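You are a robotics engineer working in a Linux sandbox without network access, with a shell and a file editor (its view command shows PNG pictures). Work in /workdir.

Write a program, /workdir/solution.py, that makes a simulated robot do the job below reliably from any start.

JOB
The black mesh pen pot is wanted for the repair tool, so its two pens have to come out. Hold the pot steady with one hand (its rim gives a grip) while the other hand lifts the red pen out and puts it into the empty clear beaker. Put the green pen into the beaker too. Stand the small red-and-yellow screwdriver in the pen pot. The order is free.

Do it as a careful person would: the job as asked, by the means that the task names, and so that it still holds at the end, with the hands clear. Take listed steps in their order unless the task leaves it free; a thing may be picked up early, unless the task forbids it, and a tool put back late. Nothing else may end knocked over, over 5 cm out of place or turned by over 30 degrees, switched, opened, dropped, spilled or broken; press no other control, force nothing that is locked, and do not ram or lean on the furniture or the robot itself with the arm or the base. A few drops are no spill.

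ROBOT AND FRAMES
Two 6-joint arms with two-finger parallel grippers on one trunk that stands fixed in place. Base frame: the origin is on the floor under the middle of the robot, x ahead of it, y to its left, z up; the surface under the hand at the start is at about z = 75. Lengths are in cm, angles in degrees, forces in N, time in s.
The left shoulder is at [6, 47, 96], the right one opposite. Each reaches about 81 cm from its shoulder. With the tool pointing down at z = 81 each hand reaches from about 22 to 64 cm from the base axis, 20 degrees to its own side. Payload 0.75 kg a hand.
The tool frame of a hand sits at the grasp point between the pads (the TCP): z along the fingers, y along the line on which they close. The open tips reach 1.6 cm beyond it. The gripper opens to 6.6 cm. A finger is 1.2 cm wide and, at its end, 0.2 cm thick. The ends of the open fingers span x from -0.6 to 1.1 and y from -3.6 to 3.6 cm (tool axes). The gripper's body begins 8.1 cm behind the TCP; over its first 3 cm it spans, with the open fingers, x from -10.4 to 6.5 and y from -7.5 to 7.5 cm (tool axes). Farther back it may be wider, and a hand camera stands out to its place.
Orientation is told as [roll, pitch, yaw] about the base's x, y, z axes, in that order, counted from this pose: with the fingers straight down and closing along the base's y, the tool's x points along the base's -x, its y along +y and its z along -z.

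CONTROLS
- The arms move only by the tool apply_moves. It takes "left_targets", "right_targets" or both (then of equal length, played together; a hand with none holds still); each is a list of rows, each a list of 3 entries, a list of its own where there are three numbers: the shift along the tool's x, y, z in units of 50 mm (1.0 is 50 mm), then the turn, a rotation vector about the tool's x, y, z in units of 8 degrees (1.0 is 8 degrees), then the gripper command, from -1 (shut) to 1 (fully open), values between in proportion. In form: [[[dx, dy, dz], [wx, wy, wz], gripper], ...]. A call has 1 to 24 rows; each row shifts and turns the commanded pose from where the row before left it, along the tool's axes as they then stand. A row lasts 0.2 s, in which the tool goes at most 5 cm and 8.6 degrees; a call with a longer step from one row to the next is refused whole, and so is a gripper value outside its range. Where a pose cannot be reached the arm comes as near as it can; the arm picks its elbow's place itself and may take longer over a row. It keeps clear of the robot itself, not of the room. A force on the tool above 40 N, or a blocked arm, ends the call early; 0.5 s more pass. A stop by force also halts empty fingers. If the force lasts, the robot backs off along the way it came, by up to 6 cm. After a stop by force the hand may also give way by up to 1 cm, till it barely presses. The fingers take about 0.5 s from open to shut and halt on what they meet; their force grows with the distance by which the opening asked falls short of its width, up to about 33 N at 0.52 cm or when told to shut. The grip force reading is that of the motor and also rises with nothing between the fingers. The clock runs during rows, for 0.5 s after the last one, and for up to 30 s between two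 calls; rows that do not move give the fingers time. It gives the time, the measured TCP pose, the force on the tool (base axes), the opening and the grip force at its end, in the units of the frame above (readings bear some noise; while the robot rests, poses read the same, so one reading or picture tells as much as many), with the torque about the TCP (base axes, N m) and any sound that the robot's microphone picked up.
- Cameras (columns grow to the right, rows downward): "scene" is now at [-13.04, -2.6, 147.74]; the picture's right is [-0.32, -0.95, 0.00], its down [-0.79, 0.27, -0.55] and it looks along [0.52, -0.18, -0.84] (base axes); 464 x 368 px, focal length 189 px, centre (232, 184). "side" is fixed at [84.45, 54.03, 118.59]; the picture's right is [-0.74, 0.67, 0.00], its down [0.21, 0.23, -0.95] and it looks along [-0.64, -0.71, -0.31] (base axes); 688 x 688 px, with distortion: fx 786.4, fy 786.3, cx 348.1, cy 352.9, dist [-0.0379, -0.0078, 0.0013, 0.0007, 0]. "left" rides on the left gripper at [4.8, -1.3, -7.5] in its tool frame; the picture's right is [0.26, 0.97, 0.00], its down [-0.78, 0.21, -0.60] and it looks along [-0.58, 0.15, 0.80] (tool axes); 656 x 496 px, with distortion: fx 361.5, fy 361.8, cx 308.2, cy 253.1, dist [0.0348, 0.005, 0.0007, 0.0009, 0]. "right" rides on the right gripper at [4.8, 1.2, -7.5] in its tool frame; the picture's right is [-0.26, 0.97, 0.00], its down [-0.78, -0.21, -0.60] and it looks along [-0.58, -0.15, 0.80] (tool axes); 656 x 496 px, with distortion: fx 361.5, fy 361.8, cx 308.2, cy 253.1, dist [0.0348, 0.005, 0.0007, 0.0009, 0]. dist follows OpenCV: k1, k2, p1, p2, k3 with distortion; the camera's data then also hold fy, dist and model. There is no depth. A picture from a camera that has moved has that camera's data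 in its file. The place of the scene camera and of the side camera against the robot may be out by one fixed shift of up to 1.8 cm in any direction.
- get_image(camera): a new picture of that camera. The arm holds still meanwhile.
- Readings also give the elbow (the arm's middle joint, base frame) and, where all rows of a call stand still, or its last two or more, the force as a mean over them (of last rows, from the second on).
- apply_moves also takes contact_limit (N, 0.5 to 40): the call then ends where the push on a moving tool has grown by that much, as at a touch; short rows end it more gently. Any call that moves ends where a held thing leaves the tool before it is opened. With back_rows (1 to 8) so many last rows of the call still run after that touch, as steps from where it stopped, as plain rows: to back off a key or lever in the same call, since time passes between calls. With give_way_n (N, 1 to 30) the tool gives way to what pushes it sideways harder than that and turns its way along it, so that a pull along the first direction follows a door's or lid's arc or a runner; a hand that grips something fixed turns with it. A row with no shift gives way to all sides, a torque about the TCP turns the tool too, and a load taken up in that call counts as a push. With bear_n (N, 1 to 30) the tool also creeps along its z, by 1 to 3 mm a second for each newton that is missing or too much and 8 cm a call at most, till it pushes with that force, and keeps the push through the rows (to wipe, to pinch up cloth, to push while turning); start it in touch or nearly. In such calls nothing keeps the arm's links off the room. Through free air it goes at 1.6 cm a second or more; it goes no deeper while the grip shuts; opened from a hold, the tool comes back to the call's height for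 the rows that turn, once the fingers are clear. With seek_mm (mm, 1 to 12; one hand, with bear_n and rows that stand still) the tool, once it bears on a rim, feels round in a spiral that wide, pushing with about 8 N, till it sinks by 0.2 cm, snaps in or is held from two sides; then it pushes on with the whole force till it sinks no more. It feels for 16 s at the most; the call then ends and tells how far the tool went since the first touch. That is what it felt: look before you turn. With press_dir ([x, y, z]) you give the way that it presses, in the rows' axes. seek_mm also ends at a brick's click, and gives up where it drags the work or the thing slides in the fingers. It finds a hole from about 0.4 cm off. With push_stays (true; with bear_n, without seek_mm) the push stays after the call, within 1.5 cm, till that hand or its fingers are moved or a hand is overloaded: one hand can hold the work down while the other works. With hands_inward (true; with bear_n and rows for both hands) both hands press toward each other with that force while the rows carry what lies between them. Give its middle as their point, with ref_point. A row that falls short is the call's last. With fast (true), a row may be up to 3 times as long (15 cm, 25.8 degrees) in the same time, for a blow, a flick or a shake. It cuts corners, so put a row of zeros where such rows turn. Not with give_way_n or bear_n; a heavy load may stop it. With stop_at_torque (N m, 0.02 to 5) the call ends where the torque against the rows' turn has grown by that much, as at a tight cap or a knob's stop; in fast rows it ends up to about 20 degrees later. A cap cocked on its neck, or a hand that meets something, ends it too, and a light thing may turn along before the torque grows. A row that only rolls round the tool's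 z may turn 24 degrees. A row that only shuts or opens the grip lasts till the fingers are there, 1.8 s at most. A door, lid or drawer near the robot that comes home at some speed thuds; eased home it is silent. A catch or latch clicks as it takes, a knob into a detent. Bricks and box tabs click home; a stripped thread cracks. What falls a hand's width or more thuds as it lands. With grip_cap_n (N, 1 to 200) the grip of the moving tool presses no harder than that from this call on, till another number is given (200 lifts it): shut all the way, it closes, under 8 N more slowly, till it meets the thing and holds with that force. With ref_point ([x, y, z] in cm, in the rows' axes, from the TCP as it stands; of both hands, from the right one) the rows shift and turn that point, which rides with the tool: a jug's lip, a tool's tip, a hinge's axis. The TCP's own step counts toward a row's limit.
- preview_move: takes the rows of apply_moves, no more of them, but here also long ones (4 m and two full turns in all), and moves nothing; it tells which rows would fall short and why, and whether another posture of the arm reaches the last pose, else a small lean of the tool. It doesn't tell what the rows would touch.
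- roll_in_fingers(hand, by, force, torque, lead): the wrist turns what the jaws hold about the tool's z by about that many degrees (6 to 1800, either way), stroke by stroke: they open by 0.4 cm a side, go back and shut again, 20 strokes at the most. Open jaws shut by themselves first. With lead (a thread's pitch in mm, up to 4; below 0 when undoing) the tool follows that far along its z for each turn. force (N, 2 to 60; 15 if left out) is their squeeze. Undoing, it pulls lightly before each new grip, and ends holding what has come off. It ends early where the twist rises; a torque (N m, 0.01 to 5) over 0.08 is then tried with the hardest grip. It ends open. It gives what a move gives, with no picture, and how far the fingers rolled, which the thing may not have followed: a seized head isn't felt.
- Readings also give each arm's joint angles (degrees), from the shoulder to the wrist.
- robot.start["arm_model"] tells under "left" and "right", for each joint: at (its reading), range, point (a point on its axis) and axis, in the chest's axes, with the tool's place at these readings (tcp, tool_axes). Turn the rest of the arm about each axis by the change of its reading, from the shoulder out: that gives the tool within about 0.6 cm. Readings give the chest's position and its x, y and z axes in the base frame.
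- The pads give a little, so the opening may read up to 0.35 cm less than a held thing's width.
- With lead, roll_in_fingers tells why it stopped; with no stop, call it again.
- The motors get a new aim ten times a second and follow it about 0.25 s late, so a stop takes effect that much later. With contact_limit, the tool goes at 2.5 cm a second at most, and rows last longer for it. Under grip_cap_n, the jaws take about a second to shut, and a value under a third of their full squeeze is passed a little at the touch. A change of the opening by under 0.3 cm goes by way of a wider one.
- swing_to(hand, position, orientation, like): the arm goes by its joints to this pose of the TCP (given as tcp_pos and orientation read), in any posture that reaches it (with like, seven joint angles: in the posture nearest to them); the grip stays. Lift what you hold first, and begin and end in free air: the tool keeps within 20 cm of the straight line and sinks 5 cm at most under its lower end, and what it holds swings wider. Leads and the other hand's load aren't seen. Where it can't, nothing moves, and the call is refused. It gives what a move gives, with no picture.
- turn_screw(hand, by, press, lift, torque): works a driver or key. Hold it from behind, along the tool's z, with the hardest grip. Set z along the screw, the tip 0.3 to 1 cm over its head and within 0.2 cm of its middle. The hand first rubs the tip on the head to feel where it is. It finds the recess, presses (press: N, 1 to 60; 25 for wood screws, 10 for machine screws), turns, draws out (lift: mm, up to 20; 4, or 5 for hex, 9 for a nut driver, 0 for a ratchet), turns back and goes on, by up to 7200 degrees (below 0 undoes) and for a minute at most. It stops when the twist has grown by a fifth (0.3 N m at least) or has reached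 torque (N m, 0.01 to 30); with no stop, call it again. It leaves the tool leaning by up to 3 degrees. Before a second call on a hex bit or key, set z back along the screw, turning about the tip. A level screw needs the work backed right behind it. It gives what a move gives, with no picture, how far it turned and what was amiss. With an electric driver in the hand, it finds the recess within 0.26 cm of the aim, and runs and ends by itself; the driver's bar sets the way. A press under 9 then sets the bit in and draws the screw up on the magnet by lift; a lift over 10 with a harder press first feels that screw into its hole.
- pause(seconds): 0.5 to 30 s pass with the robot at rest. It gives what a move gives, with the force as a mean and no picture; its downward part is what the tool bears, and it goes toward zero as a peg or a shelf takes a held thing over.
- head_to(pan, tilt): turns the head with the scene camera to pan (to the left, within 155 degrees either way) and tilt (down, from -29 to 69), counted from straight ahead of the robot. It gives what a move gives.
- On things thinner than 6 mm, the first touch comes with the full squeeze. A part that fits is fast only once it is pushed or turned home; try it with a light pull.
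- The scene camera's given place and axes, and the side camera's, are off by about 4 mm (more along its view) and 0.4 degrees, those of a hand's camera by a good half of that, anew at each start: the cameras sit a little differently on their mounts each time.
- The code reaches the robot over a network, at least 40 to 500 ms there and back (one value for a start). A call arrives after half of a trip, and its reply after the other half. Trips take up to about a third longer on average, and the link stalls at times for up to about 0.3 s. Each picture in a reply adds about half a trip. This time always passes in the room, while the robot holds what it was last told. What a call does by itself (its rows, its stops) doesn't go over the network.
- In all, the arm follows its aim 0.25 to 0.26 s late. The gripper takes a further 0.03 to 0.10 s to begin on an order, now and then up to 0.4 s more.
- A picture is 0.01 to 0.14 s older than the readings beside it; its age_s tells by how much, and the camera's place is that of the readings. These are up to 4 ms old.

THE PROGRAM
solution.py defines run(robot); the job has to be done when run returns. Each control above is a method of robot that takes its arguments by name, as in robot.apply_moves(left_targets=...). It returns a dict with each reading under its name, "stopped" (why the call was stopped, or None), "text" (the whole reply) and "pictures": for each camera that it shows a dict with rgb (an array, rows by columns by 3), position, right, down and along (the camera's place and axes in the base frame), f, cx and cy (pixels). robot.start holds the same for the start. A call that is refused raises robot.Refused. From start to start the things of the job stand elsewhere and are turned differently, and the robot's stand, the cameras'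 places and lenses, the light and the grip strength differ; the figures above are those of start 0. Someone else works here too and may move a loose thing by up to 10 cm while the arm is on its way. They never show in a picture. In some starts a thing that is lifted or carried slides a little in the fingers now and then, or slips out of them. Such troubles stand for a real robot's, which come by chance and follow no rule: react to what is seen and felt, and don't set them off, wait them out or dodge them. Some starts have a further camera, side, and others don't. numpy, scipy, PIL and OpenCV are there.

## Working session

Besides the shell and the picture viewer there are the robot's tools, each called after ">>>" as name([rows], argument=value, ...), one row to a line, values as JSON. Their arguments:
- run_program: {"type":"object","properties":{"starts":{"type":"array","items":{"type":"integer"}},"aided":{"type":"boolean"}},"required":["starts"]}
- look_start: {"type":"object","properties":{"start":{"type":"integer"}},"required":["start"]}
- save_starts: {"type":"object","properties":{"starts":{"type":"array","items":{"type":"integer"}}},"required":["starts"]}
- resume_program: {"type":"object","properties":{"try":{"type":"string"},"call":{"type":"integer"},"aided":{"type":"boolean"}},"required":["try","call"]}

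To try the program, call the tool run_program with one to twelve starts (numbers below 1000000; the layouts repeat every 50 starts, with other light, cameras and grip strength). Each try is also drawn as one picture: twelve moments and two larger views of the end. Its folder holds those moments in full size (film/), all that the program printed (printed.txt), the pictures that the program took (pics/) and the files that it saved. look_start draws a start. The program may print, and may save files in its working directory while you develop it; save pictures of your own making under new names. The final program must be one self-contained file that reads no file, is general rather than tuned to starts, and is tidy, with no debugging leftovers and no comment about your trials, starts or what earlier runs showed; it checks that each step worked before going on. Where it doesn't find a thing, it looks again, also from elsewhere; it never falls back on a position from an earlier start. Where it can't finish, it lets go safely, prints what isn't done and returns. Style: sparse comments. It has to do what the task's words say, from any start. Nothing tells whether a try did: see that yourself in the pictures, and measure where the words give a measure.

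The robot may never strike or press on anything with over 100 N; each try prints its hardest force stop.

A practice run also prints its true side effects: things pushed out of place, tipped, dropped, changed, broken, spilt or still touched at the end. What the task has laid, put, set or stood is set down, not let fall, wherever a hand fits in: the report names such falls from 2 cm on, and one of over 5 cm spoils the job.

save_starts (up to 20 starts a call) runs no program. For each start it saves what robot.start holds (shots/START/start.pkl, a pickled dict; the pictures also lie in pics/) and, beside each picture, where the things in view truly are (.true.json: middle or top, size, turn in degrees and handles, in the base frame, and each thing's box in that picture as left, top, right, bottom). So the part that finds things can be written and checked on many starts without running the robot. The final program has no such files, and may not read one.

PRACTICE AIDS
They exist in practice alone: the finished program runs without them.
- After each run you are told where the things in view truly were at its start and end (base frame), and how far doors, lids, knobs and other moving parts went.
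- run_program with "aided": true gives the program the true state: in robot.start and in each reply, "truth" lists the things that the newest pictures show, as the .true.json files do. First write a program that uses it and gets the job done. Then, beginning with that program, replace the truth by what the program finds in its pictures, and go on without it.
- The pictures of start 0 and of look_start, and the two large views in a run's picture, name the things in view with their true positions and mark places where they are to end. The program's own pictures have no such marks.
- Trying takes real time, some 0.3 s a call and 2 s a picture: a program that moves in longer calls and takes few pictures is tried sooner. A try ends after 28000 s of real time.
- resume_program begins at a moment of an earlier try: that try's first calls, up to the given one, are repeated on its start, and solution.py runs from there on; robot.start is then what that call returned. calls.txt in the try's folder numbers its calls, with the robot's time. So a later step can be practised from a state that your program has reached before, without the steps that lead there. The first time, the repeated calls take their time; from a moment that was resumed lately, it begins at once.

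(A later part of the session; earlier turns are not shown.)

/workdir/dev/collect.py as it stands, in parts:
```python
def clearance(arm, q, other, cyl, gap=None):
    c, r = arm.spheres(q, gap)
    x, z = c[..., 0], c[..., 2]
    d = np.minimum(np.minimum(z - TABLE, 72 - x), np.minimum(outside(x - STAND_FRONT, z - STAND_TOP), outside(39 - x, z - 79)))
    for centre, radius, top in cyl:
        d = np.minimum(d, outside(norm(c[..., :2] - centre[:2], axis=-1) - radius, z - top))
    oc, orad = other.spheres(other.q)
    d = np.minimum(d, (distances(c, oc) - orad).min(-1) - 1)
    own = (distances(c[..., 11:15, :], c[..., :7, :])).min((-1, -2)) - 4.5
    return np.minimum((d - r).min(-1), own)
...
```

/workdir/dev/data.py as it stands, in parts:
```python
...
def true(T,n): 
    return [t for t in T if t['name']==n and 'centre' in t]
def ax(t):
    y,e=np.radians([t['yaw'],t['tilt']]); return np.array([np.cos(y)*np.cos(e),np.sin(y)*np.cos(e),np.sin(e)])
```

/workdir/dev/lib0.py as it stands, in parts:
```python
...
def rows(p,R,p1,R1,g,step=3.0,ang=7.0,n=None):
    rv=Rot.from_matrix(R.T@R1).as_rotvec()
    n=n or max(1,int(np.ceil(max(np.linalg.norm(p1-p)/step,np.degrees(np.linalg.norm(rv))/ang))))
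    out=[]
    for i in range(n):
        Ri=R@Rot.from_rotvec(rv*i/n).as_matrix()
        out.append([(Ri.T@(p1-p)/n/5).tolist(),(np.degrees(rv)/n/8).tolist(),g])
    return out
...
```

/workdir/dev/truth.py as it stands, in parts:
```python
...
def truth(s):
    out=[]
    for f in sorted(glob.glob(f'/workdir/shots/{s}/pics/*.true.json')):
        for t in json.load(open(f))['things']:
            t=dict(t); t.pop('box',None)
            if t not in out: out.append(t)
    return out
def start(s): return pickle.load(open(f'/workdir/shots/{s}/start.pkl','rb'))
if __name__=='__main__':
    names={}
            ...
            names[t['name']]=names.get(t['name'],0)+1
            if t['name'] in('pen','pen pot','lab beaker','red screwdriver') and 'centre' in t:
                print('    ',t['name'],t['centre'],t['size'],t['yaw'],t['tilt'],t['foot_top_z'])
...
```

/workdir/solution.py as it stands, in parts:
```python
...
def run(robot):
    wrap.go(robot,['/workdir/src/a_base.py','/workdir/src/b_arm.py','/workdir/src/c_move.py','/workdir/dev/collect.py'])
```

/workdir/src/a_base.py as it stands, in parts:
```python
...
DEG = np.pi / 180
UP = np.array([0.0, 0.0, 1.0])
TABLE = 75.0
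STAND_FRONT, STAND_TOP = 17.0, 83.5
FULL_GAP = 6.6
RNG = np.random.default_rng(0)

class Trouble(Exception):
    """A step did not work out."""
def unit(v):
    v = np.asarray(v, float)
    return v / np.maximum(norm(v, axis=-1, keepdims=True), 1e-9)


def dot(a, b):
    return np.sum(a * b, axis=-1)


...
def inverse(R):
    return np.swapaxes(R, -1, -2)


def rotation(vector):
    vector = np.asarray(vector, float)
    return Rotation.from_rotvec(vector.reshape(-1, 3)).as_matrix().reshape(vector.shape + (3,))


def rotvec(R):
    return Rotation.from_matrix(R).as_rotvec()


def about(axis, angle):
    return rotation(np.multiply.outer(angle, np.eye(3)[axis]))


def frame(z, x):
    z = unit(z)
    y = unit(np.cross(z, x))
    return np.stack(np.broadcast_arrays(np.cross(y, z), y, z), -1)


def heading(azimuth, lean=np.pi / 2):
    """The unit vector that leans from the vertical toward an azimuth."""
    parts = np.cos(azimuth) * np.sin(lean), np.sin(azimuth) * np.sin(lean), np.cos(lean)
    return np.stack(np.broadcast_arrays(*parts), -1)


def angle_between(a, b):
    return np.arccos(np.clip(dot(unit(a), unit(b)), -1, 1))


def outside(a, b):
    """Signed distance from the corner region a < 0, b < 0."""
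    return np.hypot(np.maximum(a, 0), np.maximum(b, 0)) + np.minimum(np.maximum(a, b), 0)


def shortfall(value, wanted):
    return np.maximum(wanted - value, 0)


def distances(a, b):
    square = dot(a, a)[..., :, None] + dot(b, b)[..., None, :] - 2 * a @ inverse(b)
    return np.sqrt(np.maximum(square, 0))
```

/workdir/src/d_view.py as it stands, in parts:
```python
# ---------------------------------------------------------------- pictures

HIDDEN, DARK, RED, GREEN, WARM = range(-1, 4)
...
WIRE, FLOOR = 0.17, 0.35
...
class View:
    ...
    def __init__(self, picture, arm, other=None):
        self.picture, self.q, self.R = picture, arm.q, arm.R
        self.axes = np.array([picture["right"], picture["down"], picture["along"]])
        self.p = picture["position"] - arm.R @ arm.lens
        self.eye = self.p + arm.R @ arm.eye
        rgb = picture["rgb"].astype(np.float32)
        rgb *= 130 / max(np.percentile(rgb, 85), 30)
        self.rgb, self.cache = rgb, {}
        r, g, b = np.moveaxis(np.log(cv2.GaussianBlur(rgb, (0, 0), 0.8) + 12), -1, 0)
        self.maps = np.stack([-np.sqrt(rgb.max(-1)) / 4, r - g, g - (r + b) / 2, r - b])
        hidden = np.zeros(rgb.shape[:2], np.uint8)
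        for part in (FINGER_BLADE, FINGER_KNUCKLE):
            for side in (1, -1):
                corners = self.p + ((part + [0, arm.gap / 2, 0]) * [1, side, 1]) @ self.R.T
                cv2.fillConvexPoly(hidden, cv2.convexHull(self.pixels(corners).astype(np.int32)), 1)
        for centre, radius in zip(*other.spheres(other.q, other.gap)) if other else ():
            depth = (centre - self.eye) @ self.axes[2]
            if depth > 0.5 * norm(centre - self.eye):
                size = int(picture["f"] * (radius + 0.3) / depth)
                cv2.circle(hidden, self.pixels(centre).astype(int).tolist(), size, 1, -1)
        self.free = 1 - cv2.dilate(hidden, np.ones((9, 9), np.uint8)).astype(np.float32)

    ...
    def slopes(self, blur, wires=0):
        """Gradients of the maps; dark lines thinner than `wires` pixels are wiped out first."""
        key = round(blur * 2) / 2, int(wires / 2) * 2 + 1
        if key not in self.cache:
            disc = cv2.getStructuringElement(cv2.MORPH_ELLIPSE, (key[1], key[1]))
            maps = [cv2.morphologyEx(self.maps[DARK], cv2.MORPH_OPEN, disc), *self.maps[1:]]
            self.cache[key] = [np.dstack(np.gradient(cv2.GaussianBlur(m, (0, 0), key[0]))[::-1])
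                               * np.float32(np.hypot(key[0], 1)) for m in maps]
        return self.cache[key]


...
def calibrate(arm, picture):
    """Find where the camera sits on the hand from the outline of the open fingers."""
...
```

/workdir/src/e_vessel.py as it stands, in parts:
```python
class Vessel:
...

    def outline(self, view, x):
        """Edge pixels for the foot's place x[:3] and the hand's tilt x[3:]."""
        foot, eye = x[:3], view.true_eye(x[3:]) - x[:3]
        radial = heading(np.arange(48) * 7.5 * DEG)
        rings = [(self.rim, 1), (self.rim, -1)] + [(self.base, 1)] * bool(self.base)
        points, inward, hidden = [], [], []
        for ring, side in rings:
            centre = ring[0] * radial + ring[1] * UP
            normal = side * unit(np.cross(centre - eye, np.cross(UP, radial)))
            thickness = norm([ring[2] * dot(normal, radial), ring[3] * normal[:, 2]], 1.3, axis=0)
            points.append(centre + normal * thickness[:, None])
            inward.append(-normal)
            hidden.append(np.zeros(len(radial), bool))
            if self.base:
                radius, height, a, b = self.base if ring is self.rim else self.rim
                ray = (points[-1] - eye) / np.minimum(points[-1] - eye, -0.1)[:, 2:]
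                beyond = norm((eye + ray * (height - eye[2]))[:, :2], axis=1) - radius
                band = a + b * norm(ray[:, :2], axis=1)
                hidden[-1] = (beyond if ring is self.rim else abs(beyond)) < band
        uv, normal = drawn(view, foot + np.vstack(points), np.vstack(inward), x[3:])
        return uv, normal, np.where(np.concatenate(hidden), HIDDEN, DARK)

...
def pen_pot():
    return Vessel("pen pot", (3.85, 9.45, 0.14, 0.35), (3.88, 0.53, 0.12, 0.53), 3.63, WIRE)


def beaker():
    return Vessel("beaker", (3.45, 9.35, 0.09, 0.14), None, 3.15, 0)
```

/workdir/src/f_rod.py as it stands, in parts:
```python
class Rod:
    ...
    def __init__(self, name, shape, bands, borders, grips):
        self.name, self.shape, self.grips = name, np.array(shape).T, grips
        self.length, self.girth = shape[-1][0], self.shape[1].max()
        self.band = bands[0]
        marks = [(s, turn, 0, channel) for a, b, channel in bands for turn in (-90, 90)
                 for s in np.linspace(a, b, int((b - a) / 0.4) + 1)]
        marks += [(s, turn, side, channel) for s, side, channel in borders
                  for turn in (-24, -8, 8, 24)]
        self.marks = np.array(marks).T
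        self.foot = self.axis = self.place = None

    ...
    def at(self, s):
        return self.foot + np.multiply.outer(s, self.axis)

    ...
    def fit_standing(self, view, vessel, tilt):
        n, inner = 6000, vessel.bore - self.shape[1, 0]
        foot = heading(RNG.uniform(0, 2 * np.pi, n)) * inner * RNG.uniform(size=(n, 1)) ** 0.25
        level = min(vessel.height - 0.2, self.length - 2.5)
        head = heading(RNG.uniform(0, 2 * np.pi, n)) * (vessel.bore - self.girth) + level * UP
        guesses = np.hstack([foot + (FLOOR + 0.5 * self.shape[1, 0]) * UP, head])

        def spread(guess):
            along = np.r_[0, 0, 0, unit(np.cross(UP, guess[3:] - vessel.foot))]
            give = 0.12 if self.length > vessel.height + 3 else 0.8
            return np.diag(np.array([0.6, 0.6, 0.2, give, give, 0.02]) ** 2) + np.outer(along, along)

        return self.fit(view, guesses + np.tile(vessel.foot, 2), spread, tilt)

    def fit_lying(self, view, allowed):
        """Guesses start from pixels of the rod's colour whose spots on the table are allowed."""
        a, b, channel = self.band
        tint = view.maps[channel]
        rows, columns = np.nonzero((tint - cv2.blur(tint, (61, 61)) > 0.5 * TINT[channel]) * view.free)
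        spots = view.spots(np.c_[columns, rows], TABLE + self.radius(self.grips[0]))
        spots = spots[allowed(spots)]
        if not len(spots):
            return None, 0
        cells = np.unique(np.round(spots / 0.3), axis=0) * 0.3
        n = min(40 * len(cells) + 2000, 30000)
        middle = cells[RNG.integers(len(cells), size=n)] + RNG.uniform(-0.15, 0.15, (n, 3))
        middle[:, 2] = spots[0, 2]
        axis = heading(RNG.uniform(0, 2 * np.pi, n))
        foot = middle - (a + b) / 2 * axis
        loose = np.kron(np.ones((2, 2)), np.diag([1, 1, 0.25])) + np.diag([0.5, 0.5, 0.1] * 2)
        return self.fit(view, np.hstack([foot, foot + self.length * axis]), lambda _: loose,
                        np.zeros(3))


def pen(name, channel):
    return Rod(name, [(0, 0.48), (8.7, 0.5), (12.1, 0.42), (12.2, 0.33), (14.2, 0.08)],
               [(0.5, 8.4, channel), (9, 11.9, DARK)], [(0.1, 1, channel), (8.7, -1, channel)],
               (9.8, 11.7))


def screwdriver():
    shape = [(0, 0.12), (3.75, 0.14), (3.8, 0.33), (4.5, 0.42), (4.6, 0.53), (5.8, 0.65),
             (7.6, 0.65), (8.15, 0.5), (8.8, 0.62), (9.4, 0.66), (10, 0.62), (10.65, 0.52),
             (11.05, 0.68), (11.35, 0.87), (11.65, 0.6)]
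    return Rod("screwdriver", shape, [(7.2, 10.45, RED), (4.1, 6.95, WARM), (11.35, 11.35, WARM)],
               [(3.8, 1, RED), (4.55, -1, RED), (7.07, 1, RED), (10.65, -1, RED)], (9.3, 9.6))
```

View /workdir/dev/m1.png

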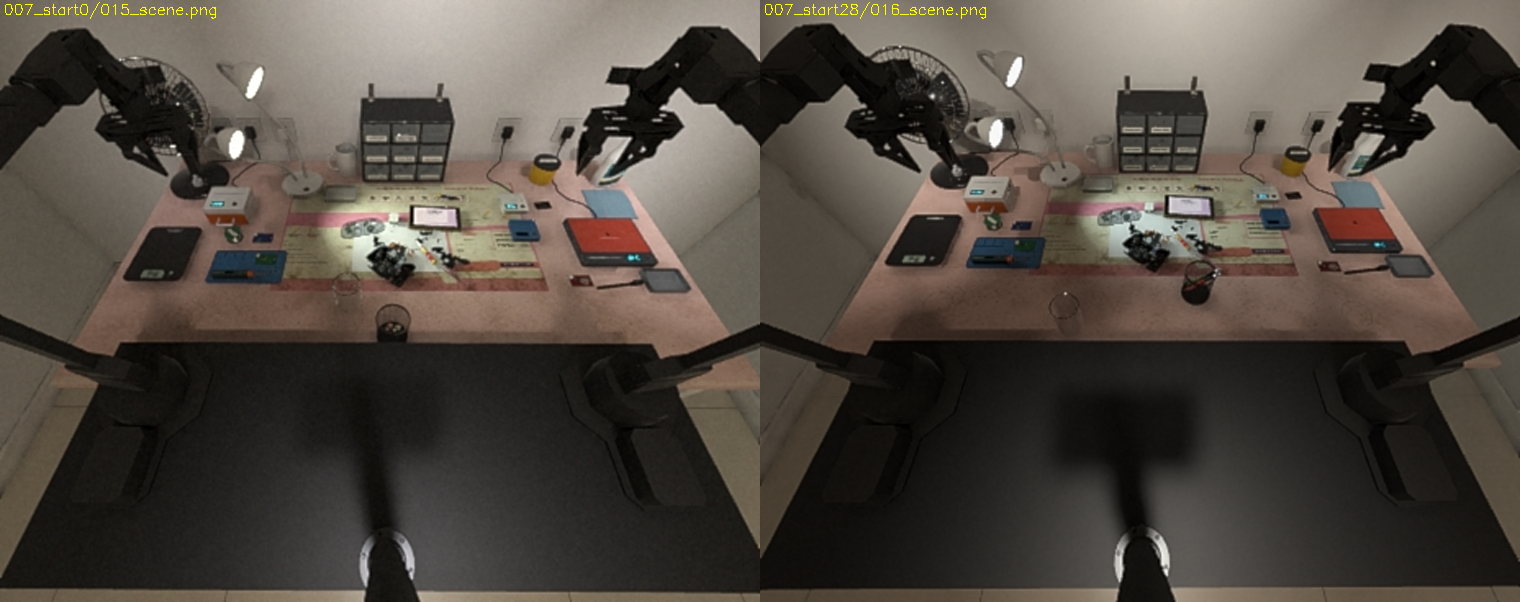

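```bash
cd /workdir; cat > src/b_arm.py <<'E'
# ---------------------------------------------------------------- arms

# Spheres (x, y, z, radius) in the tool frame: camera housing, hand camera, wrist and rail.
HAND_BODY = np.array(
    [[x, y, z, 1.9] for x, z in ((-9.7, -11.1), (-7.7, -12.1)) for y in (-1, 1)]
    + [[-5, 0, -12.6, 1.9], [4.9, -1.1, -8, 1.4], [4.9, 1.1, -8, 1.4]]
    + [[-0.7, 0, -12, 3.6], [0, 0, -16, 3.3], [0, 0, -20, 3.6]]
    + [[x, y, -9, 1.9] for x in (-1.8, 1.8) for y in (-6.3, -3.8, -1.3, 1.3, 3.8, 6.3)])
FINGER = np.array([
    [0.3, 0.2, 1.1, 0.65], [0.2, 0.4, 0.1, 0.85], [0.1, 0.8, -1.2, 1.15], [-0.9, 1.3, -2.8, 1.1],
    [0.8, 1.3, -2.8, 1.1], [-1.4, 1.7, -4.8, 1.5], [1.4, 1.7, -4.8, 1.5], [0, 1.7, -6.8, 2.1]])
FOREARM, HOUSING, FINGERS_AND_LOAD = slice(0, 7), slice(11, 15), slice(11 + len(HAND_BODY), None)
TIP = np.array([0.3, 0.0, 1.67])
# How far friction lets each joint trail its command.
PLAY = np.array([0.03, 0.87, 0.41, 0.35, 0.24, 0.05]) * DEG
EFFORT = np.array([1, 1, 1, 0.6, 0.5, 0.35])


def finger_room(p, R, gap, spheres):
    """Clearance between the two wedge-shaped fingers and some spheres."""
    x, y, z = np.moveaxis((spheres[:, :3] - p[..., None, :]) @ R - TIP, -1, 0)
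    y = abs(y) - gap / 2
    across = 0.96 * np.maximum(x - 0.5 + 0.21 * z, -x - 0.5 + 0.35 * z)
    through = np.maximum(-0.097 * z - y, 0.93 * (y - 0.27 + 0.4 * z))
    return (outside(outside(across, through), z) - spheres[:, 3]).min(-1)


class Arm:
    """Kinematics, shape and motion of one arm."""

    def __init__(self, robot, name):
        self.robot, self.name = robot, name
        model = robot.start["arm_model"][name]
        points = np.array(model["point"])
        self.shoulder = points[1] + robot.start["chest position"]
        sign = np.sign(model["axis"][0][2])
        self.signs = np.array([sign, 1, 1, sign, 1, sign])
        self.limits = np.delete(model["range"], 2, 0) * DEG
        self.limits[4, 0] = 10 * DEG
        self.upper, self.fore = norm(points[3] - points[1]), norm(points[5] - points[3])
        self.length = norm(model["tcp"] - points[5])
        self.crook = np.arctan2(*np.array([[1, 0, 0], [0, 0, 1]]) @ about(
            2, -sign * model["at"][0] * DEG) @ (points[3] - points[1])) - model["at"][1] * DEG
        self.read(robot.start)
        self.command = self.p, self.R
        self.slack = np.zeros(6)
        self.tilt = np.zeros(3)
        self.opening = FULL_GAP
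        self.load = None

    def read(self, reply):
        self.p = np.array(reply[self.name + "_tcp_pos"], float)
        self.R = Rotation.from_euler(
            "xyz", reply[self.name + "_orientation"], degrees=True).as_matrix() * [-1, 1, -1]
        self.gap = reply[self.name + "_finger_gap"]
        self.q = self.solve(self.p, self.R)

    def forward(self, q):
        """TCP, tool axes, elbow and wrist at joint angles q."""
        q = np.moveaxis(q, -1, 0)
        elbow = self.shoulder + self.upper * heading(q[0], q[1] + self.crook)
        wrist = elbow + self.fore * heading(q[0], q[1] + q[2])
        R = about(2, q[0]) @ about(1, q[1] + q[2]) @ about(2, q[3])
        R = R @ about(1, q[4]) @ about(2, q[5])
        return wrist + self.length * R[..., 2], R, elbow, wrist

    def solve(self, p, R):
        w = p - self.length * R[..., 2] - self.shoulder
        cosine = (dot(w, w) - self.upper ** 2 - self.fore ** 2) / (2 * self.upper * self.fore)
        bend = np.arccos(np.clip(cosine, -1, 1))
        waist = np.arctan2(w[..., 1], w[..., 0])
        lift = np.arctan2(norm(w[..., :2], axis=-1), w[..., 2]) - np.arctan2(
            self.fore * np.sin(bend), self.upper + self.fore * np.cos(bend))
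        M = inverse(about(2, waist) @ about(1, lift + bend)) @ R
        return np.stack([waist, lift - self.crook, bend + self.crook,
                         np.arctan2(M[..., 1, 2], M[..., 0, 2]),
                         np.arccos(np.clip(M[..., 2, 2], -1, 1)),
                         np.arctan2(M[..., 2, 1], -M[..., 2, 0])], -1)

    def leeway(self, q):
        """How far the posture is from a joint's end, a straight wrist or full stretch."""
        ends = np.minimum(q - self.limits[:, 0], self.limits[:, 1] - q).min(-1) - 6 * DEG
        return np.minimum(ends, q[..., 2] - self.crook - 18 * DEG)

    def spheres(self, q, gap=None):
        """Centres and radii: links, body of the hand, fingers, load."""
        p, R, elbow, wrist = self.forward(q)
        finger = FINGER + [0, (self.gap if gap is None else gap) / 2, 0, 0]
        load = [self.load.spheres()] if self.load else []
        local = np.vstack([HAND_BODY, finger, finger * [1, -1, 1, 1]] + load)
        hand = p[..., None, :] + local[:, :3] @ inverse(R)
        t = np.linspace(0.15, 1, 7)[:, None]
        fore = wrist[..., None, :] * (1 - t) + elbow[..., None, :] * t
        upper = elbow[..., None, :] * (1 - t[::2]) + self.shoulder * t[::2]
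        return np.concatenate([fore, upper, hand], -2), np.r_[[3.8] * 7, [5] * 4, local[:, 3]]

    def send(self, poses, opening=None, rest=2, **options):
        """Lead the commanded pose through the poses."""
        self.opening = self.opening if opening is None else opening
        grip = float(np.clip(2 * self.opening / FULL_GAP - 1, -1, 1))
        rows, (p0, R0) = [], self.command
        for p, R in poses + [poses[-1] if poses else self.command] * rest:
            turn = rotvec(R0.T @ R) / (8 * DEG)
            rows.append([(R0.T @ (p - p0) / 5).tolist(), turn.tolist(), grip])
            p0, R0 = p, R
        for first in range(0, len(rows), 24):
            targets = {self.name + "_targets": rows[first:first + 24]}
            reply = self.robot.apply_moves(**targets, **options)
            self.read(reply)
            if reply["stopped"] or "out of reach" in reply["text"]:
                self.command, self.slack = (self.p, self.R), np.zeros(6)
                raise Trouble(f"the {self.name} arm stopped: {reply['stopped'] or 'out of reach'}")
        self.command = p0, R0

    def lead(self, postures, opening=None):
        """Go through postures, aiming past each by the joints' play."""
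        bias = self.solve(*self.command) - self.q - self.slack
        aims, last = [], self.q
        for q in postures:
            moving = abs(q - last) > 0.06 * DEG
            self.slack = np.where(moving, np.sign(q - last) * PLAY, self.slack)
            last = np.where(moving, q, last)
            aims.append(last + bias + self.slack)
        self.send(list(zip(*self.forward(np.array(aims))[:2])), opening)

    def follow(self, corners, opening=None):
        """Go straight in joint space from one posture to the next."""
        postures, q = [], self.q
        for goal in corners:
            p, R = self.forward(np.linspace(q, goal, 21))[:2]
            shift = norm(np.diff(p, axis=0), axis=1).max() / (2.0 if self.load else 3.0)
            turn = max(norm(rotvec(inverse(R[:-1]) @ R[1:]), axis=1).max(), max(abs(goal - q)) / 20)
            count = int(20 * max(shift, turn / (5.5 * DEG))) + 1
            postures += list(np.linspace(q, goal, count + 1)[1:])
            q = goal
        self.lead(postures, opening)

    def glide(self, p, R, step=1.0, opening=None):
        """Go along a straight line."""
        turn = rotvec(R @ self.R.T)
        count = int(max(norm(p - self.p) / step, norm(turn) / (4 * DEG))) + 1
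        t = np.arange(1, count + 1)[:, None] / count
        self.lead(self.solve(self.p + t * (p - self.p), rotation(t * turn) @ self.R), opening)

    def settle(self, p, R, step=1.0, tries=3):
        for _ in range(tries):
            self.glide(p, R, step)
            if norm(p - self.p) < 0.1:
                break

    def grip(self, opening, force=200):
        self.send([], opening, rest=6, grip_cap_n=force)
E
rm src/c_move.py
python - <<'E'
s=open('/workdir/src/a_base.py').read()
s=s.replace('''def about(axis, angle):
    return rotation(np.multiply.outer(angle, np.eye(3)[axis]))
''','''def about(axis, angle):
    return rotation(np.multiply.outer(angle, np.eye(3)[axis]))
''')
s+='''

def azimuths(n):
    return RNG.uniform(0, 2 * np.pi, n)


def disc(n, radius):
    return heading(azimuths(n)) * radius * np.sqrt(RNG.uniform(size=(n, 1)))
'''
s=s.replace("STAND_FRONT, STAND_TOP = 17.0, 83.5\n","STAND_FRONT, STAND_TOP = 17.0, 83.5\nCLUTTER_FRONT, CLUTTER_TOP = 38.0, 78.7\n")
open('/workdir/src/a_base.py','w').write(s)
s=open('/workdir/src/e_vessel.py').read()
s=s.replace('''    def outline(self''','''    def spheres(self):
        radius = (self.radius - self.bore) / 2
        ring = (self.bore + radius) * heading(np.arange(60) * 6 * DEG)
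        return np.c_[self.foot + ring + (self.height - radius) * UP, np.full(60, radius)]

    def outline(self''',1)
open('/workdir/src/e_vessel.py','w').write(s)
s=open('/workdir/src/f_rod.py').read()
s=s.replace('''        n, inner = 6000, vessel.bore - self.shape[1, 0]
        foot = heading(RNG.uniform(0, 2 * np.pi, n)) * inner * RNG.uniform(size=(n, 1)) ** 0.25
        level = min(vessel.height - 0.2, self.length - 2.5)
        head = heading(RNG.uniform(0, 2 * np.pi, n)) * (vessel.bore - self.girth) + level * UP
        guesses = np.hstack([foot + (FLOOR + 0.5 * self.shape[1, 0]) * UP, head])
''','''        n, level = 8000, min(vessel.height, self.length - 1.2)
        foot = disc(n, vessel.bore - self.radius(0) + 0.1) + (FLOOR + 0.1) * UP
        head = heading(azimuths(n)) * (vessel.bore - 1.15 * self.girth) + level * UP
        guesses = np.hstack([foot, head])
''').replace("axis = heading(RNG.uniform(0, 2 * np.pi, n))","axis = heading(azimuths(n))").replace("[(0, 0.48), (8.7, 0.5), (12.1, 0.42)","[(0, 0.42), (4, 0.5), (8.7, 0.48), (12.1, 0.42)").replace("(9.8, 11.7)","(10.0, 11.7)")
open('/workdir/src/f_rod.py','w').write(s)
s=open('/workdir/src/d_view.py').read()
s=s.replace("other.spheres(other.q, other.gap)","other.spheres(other.q)").replace("disc = cv2.getS","brush = cv2.getS").replace("MORPH_OPEN, disc)","MORPH_OPEN, brush)")
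open('/workdir/src/d_view.py','w').write(s)
E
cat > src/g_plan.py <<'E'
# ---------------------------------------------------------------- planning

RIM_GAP, PEN_GAP, TABLE_GAP = 2.8, 1.6, 2.4


class Plans:
    """Candidate poses, as arrays with one entry for each; indexing selects among them."""

    def __init__(self, **fields):
        vars(self).update(fields)

    def __getitem__(self, index):
        return Plans(**{name: values[index] for name, values in vars(self).items()})

    def best(self, count):
        order = np.argsort(self.cost)[:count]
        return self[order[np.isfinite(self.cost[order])]]

    def first(self, purpose):
        if not np.isfinite(self.cost).any():
            raise Trouble(f"no free pose {purpose}")
        return self[np.argmin(self.cost)]


def barrier(value, least, wanted):
    """A cost that rises from 0 at the wanted value to 1 at the least one allowed."""
    return np.where(value > least, (shortfall(value, wanted) / (wanted - least)) ** 2, np.inf)


class Bench:
    """What is known of the things and the arms, and the poses that it leaves free."""

    def __init__(self, robot):
        self.robot = robot
        self.left, self.right = Arm(robot, "left"), Arm(robot, "right")
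        self.vessels = self.pot, self.beaker = pen_pot(), beaker()
        self.pens, self.driver = [pen("red pen", RED), pen("green pen", GREEN)], screwdriver()
        self.rods = self.pens + [self.driver]

    def other(self, arm):
        return self.left if arm is self.right else self.right

    def contents(self, vessel):
        return [rod for rod in self.rods if rod.place is vessel]

    @staticmethod
    def padded(arm, q, gap=None):
        """The arm's spheres, grown by what its unknown tilt may add."""
        centres, radii = arm.spheres(q, gap)
        lever = norm(centres - arm.forward(q)[0][..., None, :], axis=-1)
        return centres, radii + np.minimum(0.06 * lever, 1)

    def room(self, arm, q, gap=None, close=False, alone=False):
        """Clearance at postures; with `close` the fingers and load may come near the work."""
        centres, radii = self.padded(arm, q, gap)
        x, y, z = np.moveaxis(centres, -1, 0)
        free = np.minimum(z - TABLE, outside(CLUTTER_FRONT - x, z - CLUTTER_TOP))
        for vessel in self.vessels:
            if vessel.foot is None:
                free = np.minimum(free, z - TABLE - 14)
                continue
            aside = norm(centres[..., :2] - vessel.foot[:2], axis=-1) - vessel.radius
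            above = z - vessel.foot[2] - vessel.height
            free = np.minimum(free, outside(aside, above) if close else outside(aside - 1, above - 2))
            for top in (rod.spheres()[-4:] for rod in self.contents(vessel)):
                free = np.minimum(free, (distances(centres, top[:, :3]) - top[:, 3]).min(-1))
        if close:
            free[..., FINGERS_AND_LOAD] = np.inf
        for limit in (outside(x - STAND_FRONT, z - STAND_TOP), outside(60 - x, 25 - y), 76 - x):
            free = np.minimum(free, limit)
        if not alone:
            others, sizes = self.padded(self.other(arm), self.other(arm).q)
            free = np.minimum(free, (distances(centres, others) - sizes).min(-1))
        own = distances(centres[..., HOUSING, :], centres[..., FOREARM, :]).min((-1, -2)) - 5
        return np.minimum((free - radii).min(-1), own)

    def route(self, arm, goal, gap):
        """Corners of a free way in joint space to a posture."""
        t = np.linspace(0, 1, 17)[1:, None]
        ends = np.array([arm.q, goal])
        given = self.room(arm, ends, gap)
        for count, scatter in ((1, 0), (50, 0.15), (120, 0.3), (200, 0.5)):
            share = RNG.uniform(0.15, 0.85, (count, 1))
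            via = arm.q + share * (goal - arm.q) + scatter * RNG.normal(size=(count, 6)) / EFFORT ** 0.5
            paths = np.concatenate([arm.q + t * (via[:, None] - arm.q),
                                    via[:, None] + t * (goal - via[:, None])], 1)
            away = distances(arm.forward(paths)[0], arm.forward(ends)[0])
            wanted = np.minimum((given - 0.3 + 0.2 * away).min(-1), 2.0)
            fine = (self.room(arm, paths, gap) > wanted).all(1) & (arm.leeway(via) > -3 * DEG)
            if fine.any():
                length = norm((via[:, None] - ends) * EFFORT, axis=-1).sum(1)
                return [via[np.argmin(np.where(fine, length, np.inf))], goal]
        raise Trouble(f"no free way for the {arm.name} arm")

    def rate(self, arm, plans, gap, alone=False):
        """Add the arm's share to the costs: at the entry, the pose itself and the exit."""
        stations = np.stack([plans.p + plans.entry, plans.p, plans.p + plans.exit], 1)
        plans.q = arm.solve(stations, plans.R[:, None])
        plans.cost = (plans.cost + 2 * barrier(arm.leeway(plans.q).min(1), 0, 15 * DEG)
                      + barrier(-np.ptp(plans.q, axis=1).max(1), -70 * DEG, -30 * DEG)
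                      + 0.3 * norm((plans.q[:, 0] - arm.q) * EFFORT, axis=1))
        plans = plans.best(700)
        plans.cost += 4 * barrier(self.room(arm, plans.q, gap, True, alone).min(1), 0, 2.2)
        return plans

    def eye_cost(self, arm, p, R, point):
        """A cost for the other arm's standing between a hand's camera and a point."""
        eye = (p + R @ arm.eye)[:, None]
        line = point + np.linspace(0.2, 0.9, 8)[:, None] * (eye - point)
        centres, radii = self.other(arm).spheres(self.other(arm).q)
        return 0.5 * shortfall((distances(line, centres) - radii).min((1, 2)), 2.5)

    def view_pose(self, arm, point, distance, leans, near=None, shunned=()):
        """A posture from which the point shows above the fingers, off the shunned directions."""
        n = 3000
        back = heading(azimuths(n), RNG.uniform(*leans, n) * DEG)
        row = -0.48 if arm.load else -0.3
        sight = np.c_[RNG.uniform(-0.2, 0.2, n), np.full(n, row), np.ones(n)] @ arm.sight
        R = frame(-back, RNG.normal(size=(n, 3))) @ inverse(frame(sight, [1, 0, 0]))
        extra = RNG.exponential(0.12, n)
        p = point + back * distance * (1 + extra[:, None]) - R @ arm.eye
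        q = arm.solve(p, R)
        cost = (2 * extra + barrier(arm.leeway(q), 0, 10 * DEG) + self.eye_cost(arm, p, R, point)
                + norm((q - (arm.q if near is None else near)) * EFFORT, axis=1))
        for direction in shunned:
            cost += 3 * shortfall(angle_between(back, direction), 38 * DEG)
        plans = Plans(q=q, cost=cost).best(500)
        plans.cost += barrier(self.room(arm, plans.q, None if arm.load else FULL_GAP), 0.5, 3)
        return plans.first("to look from").q

    def rim_grasps(self, arm):
        n, pot = 3000, self.pot
        radial = heading(azimuths(n))
        along = np.cross(UP, radial) * RNG.choice([-1, 1], (n, 1))
        slant = RNG.uniform(20, 62, (n, 1)) * DEG
        z = np.sin(slant) * along - np.cos(slant) * UP
        R = frame(z, np.cross(radial, z) * RNG.choice([-1, 1], (n, 1)))
        depth = 0.45 + 0.9 * np.cos(slant)
        tip = pot.foot + 3.78 * radial + (pot.height - depth) * UP + depth * np.tan(slant) * along
        p, entry = tip - R @ TIP, 4.5 * unit(UP - z)
        cost = 4 * shortfall(-slant[:, 0], -45 * DEG)
        for rod in self.contents(pot):
            clear = finger_room(p + np.array([0, 0.5, 1])[:, None, None] * entry, R, RIM_GAP,
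                                rod.spheres(24)[12:]).min(0)
            cost += 2 * barrier(clear, 0.3, 1.5)
        return self.rate(arm, Plans(p=p, R=R, entry=entry, exit=entry, cost=cost), RIM_GAP, True)

    def rod_grasps(self, arm, rod, alone=False):
        """Pinches across a rod; `pivot` is the angle from the tool's z to the rod's foot."""
        n, vessel = 8000, rod.place
        lying = vessel not in self.vessels
        closing = unit(np.cross(rod.axis, RNG.normal(size=(n, 3)) * ([0, 0, 1] if lying else 1)))
        pivot = RNG.uniform(-105, 105, (n, 1)) * DEG
        z = -np.cos(pivot) * rod.axis + np.sin(pivot) * np.cross(closing, rod.axis)
        R, s = frame(z, np.cross(closing, z)), RNG.uniform(*rod.grips, n)
        p = rod.at(s) - R @ (TIP - [0, 0, 0.45])
        slant, pivot = angle_between(z, -UP), pivot[:, 0]
        cost = barrier(-slant, -65 * DEG, -30 * DEG) + barrier(-abs(pivot), -105 * DEG, -45 * DEG) * 3
        if lying:
            lowest = (p + R @ TIP)[:, 2] - 0.5 * abs(R[:, 2, 0])
            p[:, 2] += shortfall(lowest, rod.at(s)[:, 2] - rod.radius(s) + 0.03)
            plans = Plans(p=p, R=R, s=s, entry=5 * unit(UP - z), exit=np.tile(7 * UP, (n, 1)),
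                          cost=cost)
            return self.rate(arm, plans, TABLE_GAP, alone)
        out = vessel.foot + (vessel.height + 2.5) * UP - rod.foot
        cost += 2 * shortfall(abs(pivot + 22 * DEG), 35 * DEG) + 0.7 * (pivot < -15 * DEG)
        plans = Plans(p=p, R=R, s=s, entry=5 * unit(0.5 * rod.axis + 0.5 * UP - z),
                      exit=np.tile(out, (n, 1)), cost=cost).best(n)
        way = plans.p + np.array([0, 0.12, 0.25, 0.45])[:, None, None] * plans.entry
        plans.cost += 3 * barrier(finger_room(way, plans.R, PEN_GAP, vessel.spheres()).min(0), 0, 0.45)
        for neighbour in self.contents(vessel):
            if neighbour is not rod:
                clear = finger_room(way, plans.R, PEN_GAP, neighbour.spheres(45)[25:]).min(0)
                plans.cost += 5 * barrier(clear, -0.65, 0.2)
        plans.cost += 0.4 * (plans.s - rod.grips[0])
        plans.cost += self.eye_cost(arm, plans.p + plans.entry, plans.R, rod.at(8)) * (not alone)
        return self.rate(arm, plans, PEN_GAP, alone)

    def placings(self, arm, vessel):
        """Poses that stand the held rod on the vessel's floor, leaning toward the rim."""
        n, rod = 10000, arm.load
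        foot = disc(n, vessel.bore - rod.radius(0) - 0.4)
        head = disc(n, vessel.bore - rod.girth - 0.4)
        axis = unit(head + vessel.height * UP - foot)
        R = frame(axis, RNG.normal(size=(n, 3))) @ frame(rod.axis, [0, 1, 0]).T
        margin = vessel.bore - np.maximum(norm(foot, axis=1) + rod.radius(0),
                                          norm(head, axis=1) + rod.girth)
        cost = 2 * barrier(margin, 0.3, 1.3) + 0.25 * (vessel.bore - dot(head, unit(head - foot)))
        foot += vessel.foot + (FLOOR + 0.25) * UP
        plans = Plans(p=foot - R @ rod.foot, R=R, entry=axis * (vessel.height + 2) / axis[:, 2:],
                      exit=5 * unit(0.6 * UP - R[..., 2]), foot=foot, cost=cost)
        plans.cost += barrier(-angle_between(R[..., 2], -UP), -80 * DEG, -35 * DEG)
        for neighbour in self.contents(vessel):
            line = foot[:, None] + np.linspace(0, 1.2, 20)[:, None] * plans.entry[:, None]
            spheres = neighbour.spheres(20)
            clear = (distances(line, spheres[:, :3]) - spheres[:, 3]).min((1, 2)) - rod.girth
            plans.cost += 5 * barrier(clear, -0.2, 1.2)
            plans.cost += 2 * barrier(finger_room(plans.p, R, rod.free_gap, spheres[12:]), 0, 1)
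        plans = plans.best(2500)
        plans.cost += 2 * barrier(finger_room(plans.p, plans.R, rod.free_gap, vessel.spheres()), 0, 1)
        return self.rate(arm, plans, rod.free_gap)

    def holds(self, holder):
        """Grasps of the pot's rim, rated by the room that they leave to the other hand."""
        worker, plans = self.other(holder), self.rim_grasps(holder).best(700)[::6]
        centres, radii = self.padded(holder, plans.q[:, 1], 0.5)
        for rod in (rod for rod in self.pens if rod.place is self.pot):
            grasps = self.rod_grasps(worker, rod, alone=True).best(240)
            grasps = grasps[np.arange(len(grasps.cost)) % 8 < 1 + 7 * (np.arange(len(grasps.cost)) < 16)]
            others, sizes = self.padded(worker, grasps.q[:, 1:], PEN_GAP)
            for k in range(len(plans.cost)):
                clear = ((distances(others, centres[k]) - radii[k]).min(-1) - sizes).min((1, 2))
                plans.cost[k] += np.min(grasps.cost + 5 * barrier(clear, 0, 3), initial=np.inf) / 2
        column = self.beaker.foot + np.array([[0, 0, 12], [0, 0, 17], [0, 0, 22], [0, 0, 30]])
        clear = ((distances(centres, column) - [3, 5, 8, 8]).min(-1) - radii).min(-1)
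        plans.cost += 0.15 * shortfall(clear, 3) ** 2
        return plans
E
sed -i 's/        self.band = bands\[0\]/        self.band, self.free_gap = bands[0], 2 * self.girth + 0.9/' src/f_rod.py
cat > dev/tplan.py <<'E'
from data import *
from truth import start,truth
g=wrap.load(sorted(glob.glob('/workdir/src/[a-g]_*.py'))); globals().update(g)
import time
def setq(a,q): a.q=q; a.p,a.R=a.forward(q)[:2]
def bench(s):
    st=start(s); T=truth(s); B=Bench(types.SimpleNamespace(start=st))
    for a in(B.left,B.right): calibrate(a,st['pictures'][a.name])
    for v,n in((B.pot,'pen pot'),(B.beaker,'lab beaker')): v.foot=np.r_[true(T,n)[0]['centre'][:2],75]
    pens=true(T,'pen'); a=ax(pens[0]); pens.sort(key=lambda t:np.cross(a,t['centre'])[2])
    for r,t in zip(B.pens,pens): r.axis=ax(t); r.foot=t['centre']-7.1*r.axis; r.place=B.pot
    t=true(T,'red screwdriver')[0]; r=B.driver; r.axis=ax(t); r.foot=t['centre']-5.1*r.axis; r.place='table'
    return B
def take(a,r,pl):
    r.foot,r.axis=pl.R.T@(r.foot-pl.p),pl.R.T@r.axis; r.place=a; a.load=r; setq(a,pl.q[2]); a.gap=1
def put(a,r,pl,v):
    r.foot,r.axis=pl.p+pl.R@r.foot,pl.R@r.axis; r.place=v; a.load=None; setq(a,pl.q[2])
    d=unit(r.axis*[1,1,0]); r.foot=v.foot-2.6*d+.5*UP; r.axis=unit(5.2*d+9*UP)
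sl=lambda pl:int(angle_between(pl.R[:,2],-UP)/DEG)
pv=lambda r:int(np.arctan2(-r.axis[0],-r.axis[2])/DEG)
if __name__=='__main__':
  for s in map(int,sys.argv[1:]) if sys.argv[1:] else range(40):
    B=bench(s); L,Rr=B.left,B.right; t0=time.time(); o=f'{s:2d} {B.pot.foot[:2]} {B.beaker.foot[:2]} '
    try:
        h=B.holds(Rr).first('hold'); setq(Rr,h.q[1]); Rr.gap=.5; o+='H %.1f sl%d cam%+d |'%(h.cost,sl(h),np.sign(h.R[2,0]))
        for k in range(2):
            opts=[(B.rod_grasps(L,r).best(1),r) for r in B.contents(B.pot)]; pl,r=min(opts,key=lambda e:e[0].cost.min(initial=99)); pl=pl.first('pen')
            rm=B.room(L,pl.q,PEN_GAP,True).min(); take(L,r,pl); o+=' %s %.1f sl%d pv%d s%.1f rm%.1f'%(r.name[0],pl.cost,sl(pl),pv(r),pl.s,rm)
            pl=B.placings(L,B.beaker).first('place'); put(L,r,pl,B.beaker); o+=' P %.1f |'%(pl.cost)
        setq(L,np.array([-10,-5,85,0,90,-10])*DEG); r=B.driver
        pl=B.rod_grasps(Rr,r).first('sd'); take(Rr,r,pl); o+=' SD %.1f pv%d'%(pl.cost,pv(r))
        pl=B.placings(Rr,B.pot).first('sdplace'); o+=' P %.1f sl%d'%(pl.cost,sl(pl))
    except Trouble as e: o+=' !!! '+str(e)
    print(o,'t%.0f'%(time.time()-t0),flush=True)
E
cd dev; python tplan.py
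```

```text
 0 [23.3 -1.8] [33.4  9.7]  !!! no free pose hold t0
 1 [29.   2.4] [32.8 25.6]  !!! no free pose hold t0
 2 [26.9 -8.3] [31.4  7.3]  !!! no free pose hold t0
 3 [ 25.4 -11. ] [34.2 25.3]  !!! no free pose hold t0
 4 [26.8 -6.3] [30.4 15.5]  !!! no free pose hold t1
 5 [29.5 -9.6] [37.6 17. ]  !!! no free pose hold t0
 6 [ 27.6 -15.7] [25.1  5.8]  !!! no free pose hold t0
 7 [ 28.4 -13.5] [23.4 18.2]  !!! no free pose hold t0
 8 [24.5 -5.3] [37.7 12.9]  !!! no free pose hold t1
 9 [29.5 -0.6] [31.5 13.9]  !!! no free pose hold t0
10 [26.5 -4.2] [25.5 11.6]  !!! no free pose hold t0
11 [25.4  3.3] [32.2 23.9]  !!! no free pose hold t0
12 [27.  -9.1] [31.6  8.1]  !!! no free pose hold t0
13 [29.8  5.8] [30.7 16.4]  !!! no free pose hold t0
14 [ 27.4 -17.4] [29.8 10.3]  !!! no free pose hold t0
15 [25.2  2.3] [38.6  9.6]  !!! no free pose hold t0
16 [ 25.8 -10.8] [23.7 21.6]  !!! no free pose hold t0
17 [ 27.3 -14.7] [27.9 -2.6]  !!! no free pose hold t0
18 [27. -9.] [32.8 19. ]  !!! no free pose hold t0
19 [32.5 -4.9] [30.7 13.2]  !!! no free pose hold t0
20 [ 27.8 -17.6] [22.5 10.3]  !!! no free pose hold t0
21 [31.9  2.6] [26.2 22.8]  !!! no free pose hold t0
22 [35.3 -3.3] [34.9 24.6]  !!! no free pose hold t0
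23 [ 27.3 -13.5] [31.7 23.4]  !!! no free pose hold t0
24 [24.6 -8.4] [30.3  9.5]  !!! no free pose hold t0
25 [ 24.3 -14.2] [27.6 16.2]  !!! no free pose hold t0
26 [ 32.1 -13.9] [33.8 19.8]  !!! no free pose hold t0
27 [ 31.4 -13.5] [31.  17.3]  !!! no free pose hold t0
28 [ 36.5 -15.5] [26.6 18.4]  !!! no free pose hold t0
29 [25.5 -6.2] [38.2 -5.6]  !!! no free pose hold t0
30 [26.4 -4.4] [26.2  7.5]  !!! no free pose hold t1
31 [ 27.4 -12.8] [25.5 21.6]  !!! no free pose hold t0
32 [31.7  5.1] [33.  29.5]  !!! no free pose hold t0
33 [32.1 -7.3] [32.8 12. ]  !!! no free pose hold t0
34 [27.6 -3. ] [26.   7.7]  !!! no free pose hold t0
35 [27.6 -9.8] [33.7  6.3]  !!! no free pose hold t0
36 [ 24.2 -16.3] [23.2  8.6]  !!! no free pose hold t0
37 [28.8 -2.8] [30.4 12.6]  !!! no free pose hold t0
38 [25.1  5.9] [30.8 29.6]  !!! no free pose hold t0
39 [ 31.  -18.4] [26.2 21. ]  !!! no free pose hold t0
```

```bash
cd /workdir/dev; python -c "
from tplan import *
B=bench(1); a=B.right
print(a.limits/DEG,a.q/DEG,a.crook/DEG,a.upper,a.fore,a.length, a.leeway(a.q), B.room(a,a.q))
h=B.rim_grasps(a); print(len(h.cost),np.isfinite(h.cost).sum())
h=B.rod_grasps(B.left,B.pens[0],True); print(len(h.cost),np.isfinite(h.cost).sum())
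print(finger_room(np.zeros(3),np.eye(3),2,np.array([[0,0,5,.1]])))
print(B.room(B.left,h.q[:5],1.6,True,True))
"
```

```text
[[-175.  175.]
 [-104.   70.]
 [   2.  178.]
 [-175.  175.]
 [  10.  126.]
 [-175.  175.]] [60.72 18.36 66.22 -0.03 96.09 60.61] 11.226420177867666 30.58595265804222 29.996306439293488 19.971527232537824 0.4173067653915138 6.489999999999995
700 655
68 68
3.4222609208433155
[[2.11 2.14 2.41]
 [2.13 2.09 2.43]
 [3.64 2.69 3.65]
 [2.13 1.92 2.47]
 [6.49 3.37 6.49]]
```

```bash
cd /workdir/dev; python -c "
from tplan import *
B=bench(1); a=B.right
h=B.rim_grasps(a).best(700)[::6]
G=B.rod_grasps(B.left,B.pens[0],True).best(30); print(G.cost, G.s, angle_between(G.R[:,:,2],-UP)/DEG)
c,r=B.padded(a,h.q[:,1],.5); o,s=B.padded(B.left,G.q[:,1:],1.6)
for k in range(0,len(c),10):
    D=distances(o,c[k])-r[k]-s[...,None]; m=D.min((2,3)); j=np.argmax(m.min(1)); print(h.cost[k].round(1),sl(h[k]),h.R[k,2,0].round(1),m[j],np.unravel_index(np.argmin(D[j]),D[j].shape))
print(B.holds(a).cost)
"
```

```text
[3.36 3.54 3.55 3.94 3.98 4.08 4.1  4.14 4.27 4.39 4.4  4.41 4.54 4.67 4.74 4.92 4.99 5.02 5.06 5.13 5.18 5.18 5.2  5.22 5.23 5.32 5.39 5.43 5.5  5.5 ] [10.02 10.05 10.09 10.11 10.06 10.17 10.09 10.19 10.27 10.21 10.02 10.27 10.13 10.02 10.13 10.09 10.37 11.58 10.13 10.2  10.05 10.26 10.22 10.04 10.41 10.39 10.19 10.19 10.22 10.2 ] [43.97 44.85 36.1  36.45 48.75 32.   28.6  33.56 38.   29.38 26.59 30.21 45.59 45.94 43.87 47.11 43.03 30.14 39.64 25.93 43.88 49.42 33.78 23.56 32.81 43.63 23.01 34.98 20.83 48.98]
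0.1 20 0.4 [-3.97 -2.29] (np.int64(0), np.int64(23), np.int64(31))
0.2 38 0.6 [-3.51  2.15] (np.int64(0), np.int64(27), np.int64(29))
0.2 33 0.6 [-3.53  0.3 ] (np.int64(0), np.int64(21), np.int64(18))
0.2 44 -0.7 [-4.11 -3.03] (np.int64(0), np.int64(3), np.int64(20))
0.3 22 -0.4 [-4.7 -1.8] (np.int64(0), np.int64(20), np.int64(20))
0.3 40 -0.6 [-3.7  -0.55] (np.int64(0), np.int64(31), np.int64(26))
0.4 30 0.5 [-3.99  1.16] (np.int64(0), np.int64(30), np.int64(29))
0.4 43 -0.7 [-3.83 -2.2 ] (np.int64(0), np.int64(26), np.int64(18))
0.5 48 0.8 [-3.14  4.59] (np.int64(0), np.int64(27), np.int64(30))
0.7 31 -0.5 [-4.2  -3.17] (np.int64(0), np.int64(28), np.int64(21))
1.0 48 -0.8 [-4.51 -2.01] (np.int64(0), np.int64(13), np.int64(32))
[inf inf inf inf inf inf inf inf inf inf inf inf inf inf inf inf inf inf inf inf inf inf inf inf inf inf inf inf inf inf inf inf inf inf inf inf inf inf inf inf inf inf inf inf inf inf inf inf inf
 inf inf inf inf inf inf inf inf inf inf inf inf inf inf inf inf inf inf inf inf inf inf inf inf inf inf inf inf inf inf inf inf inf inf inf inf inf inf inf inf inf inf inf inf inf inf inf inf inf
 inf inf inf inf inf inf inf inf inf inf]
```

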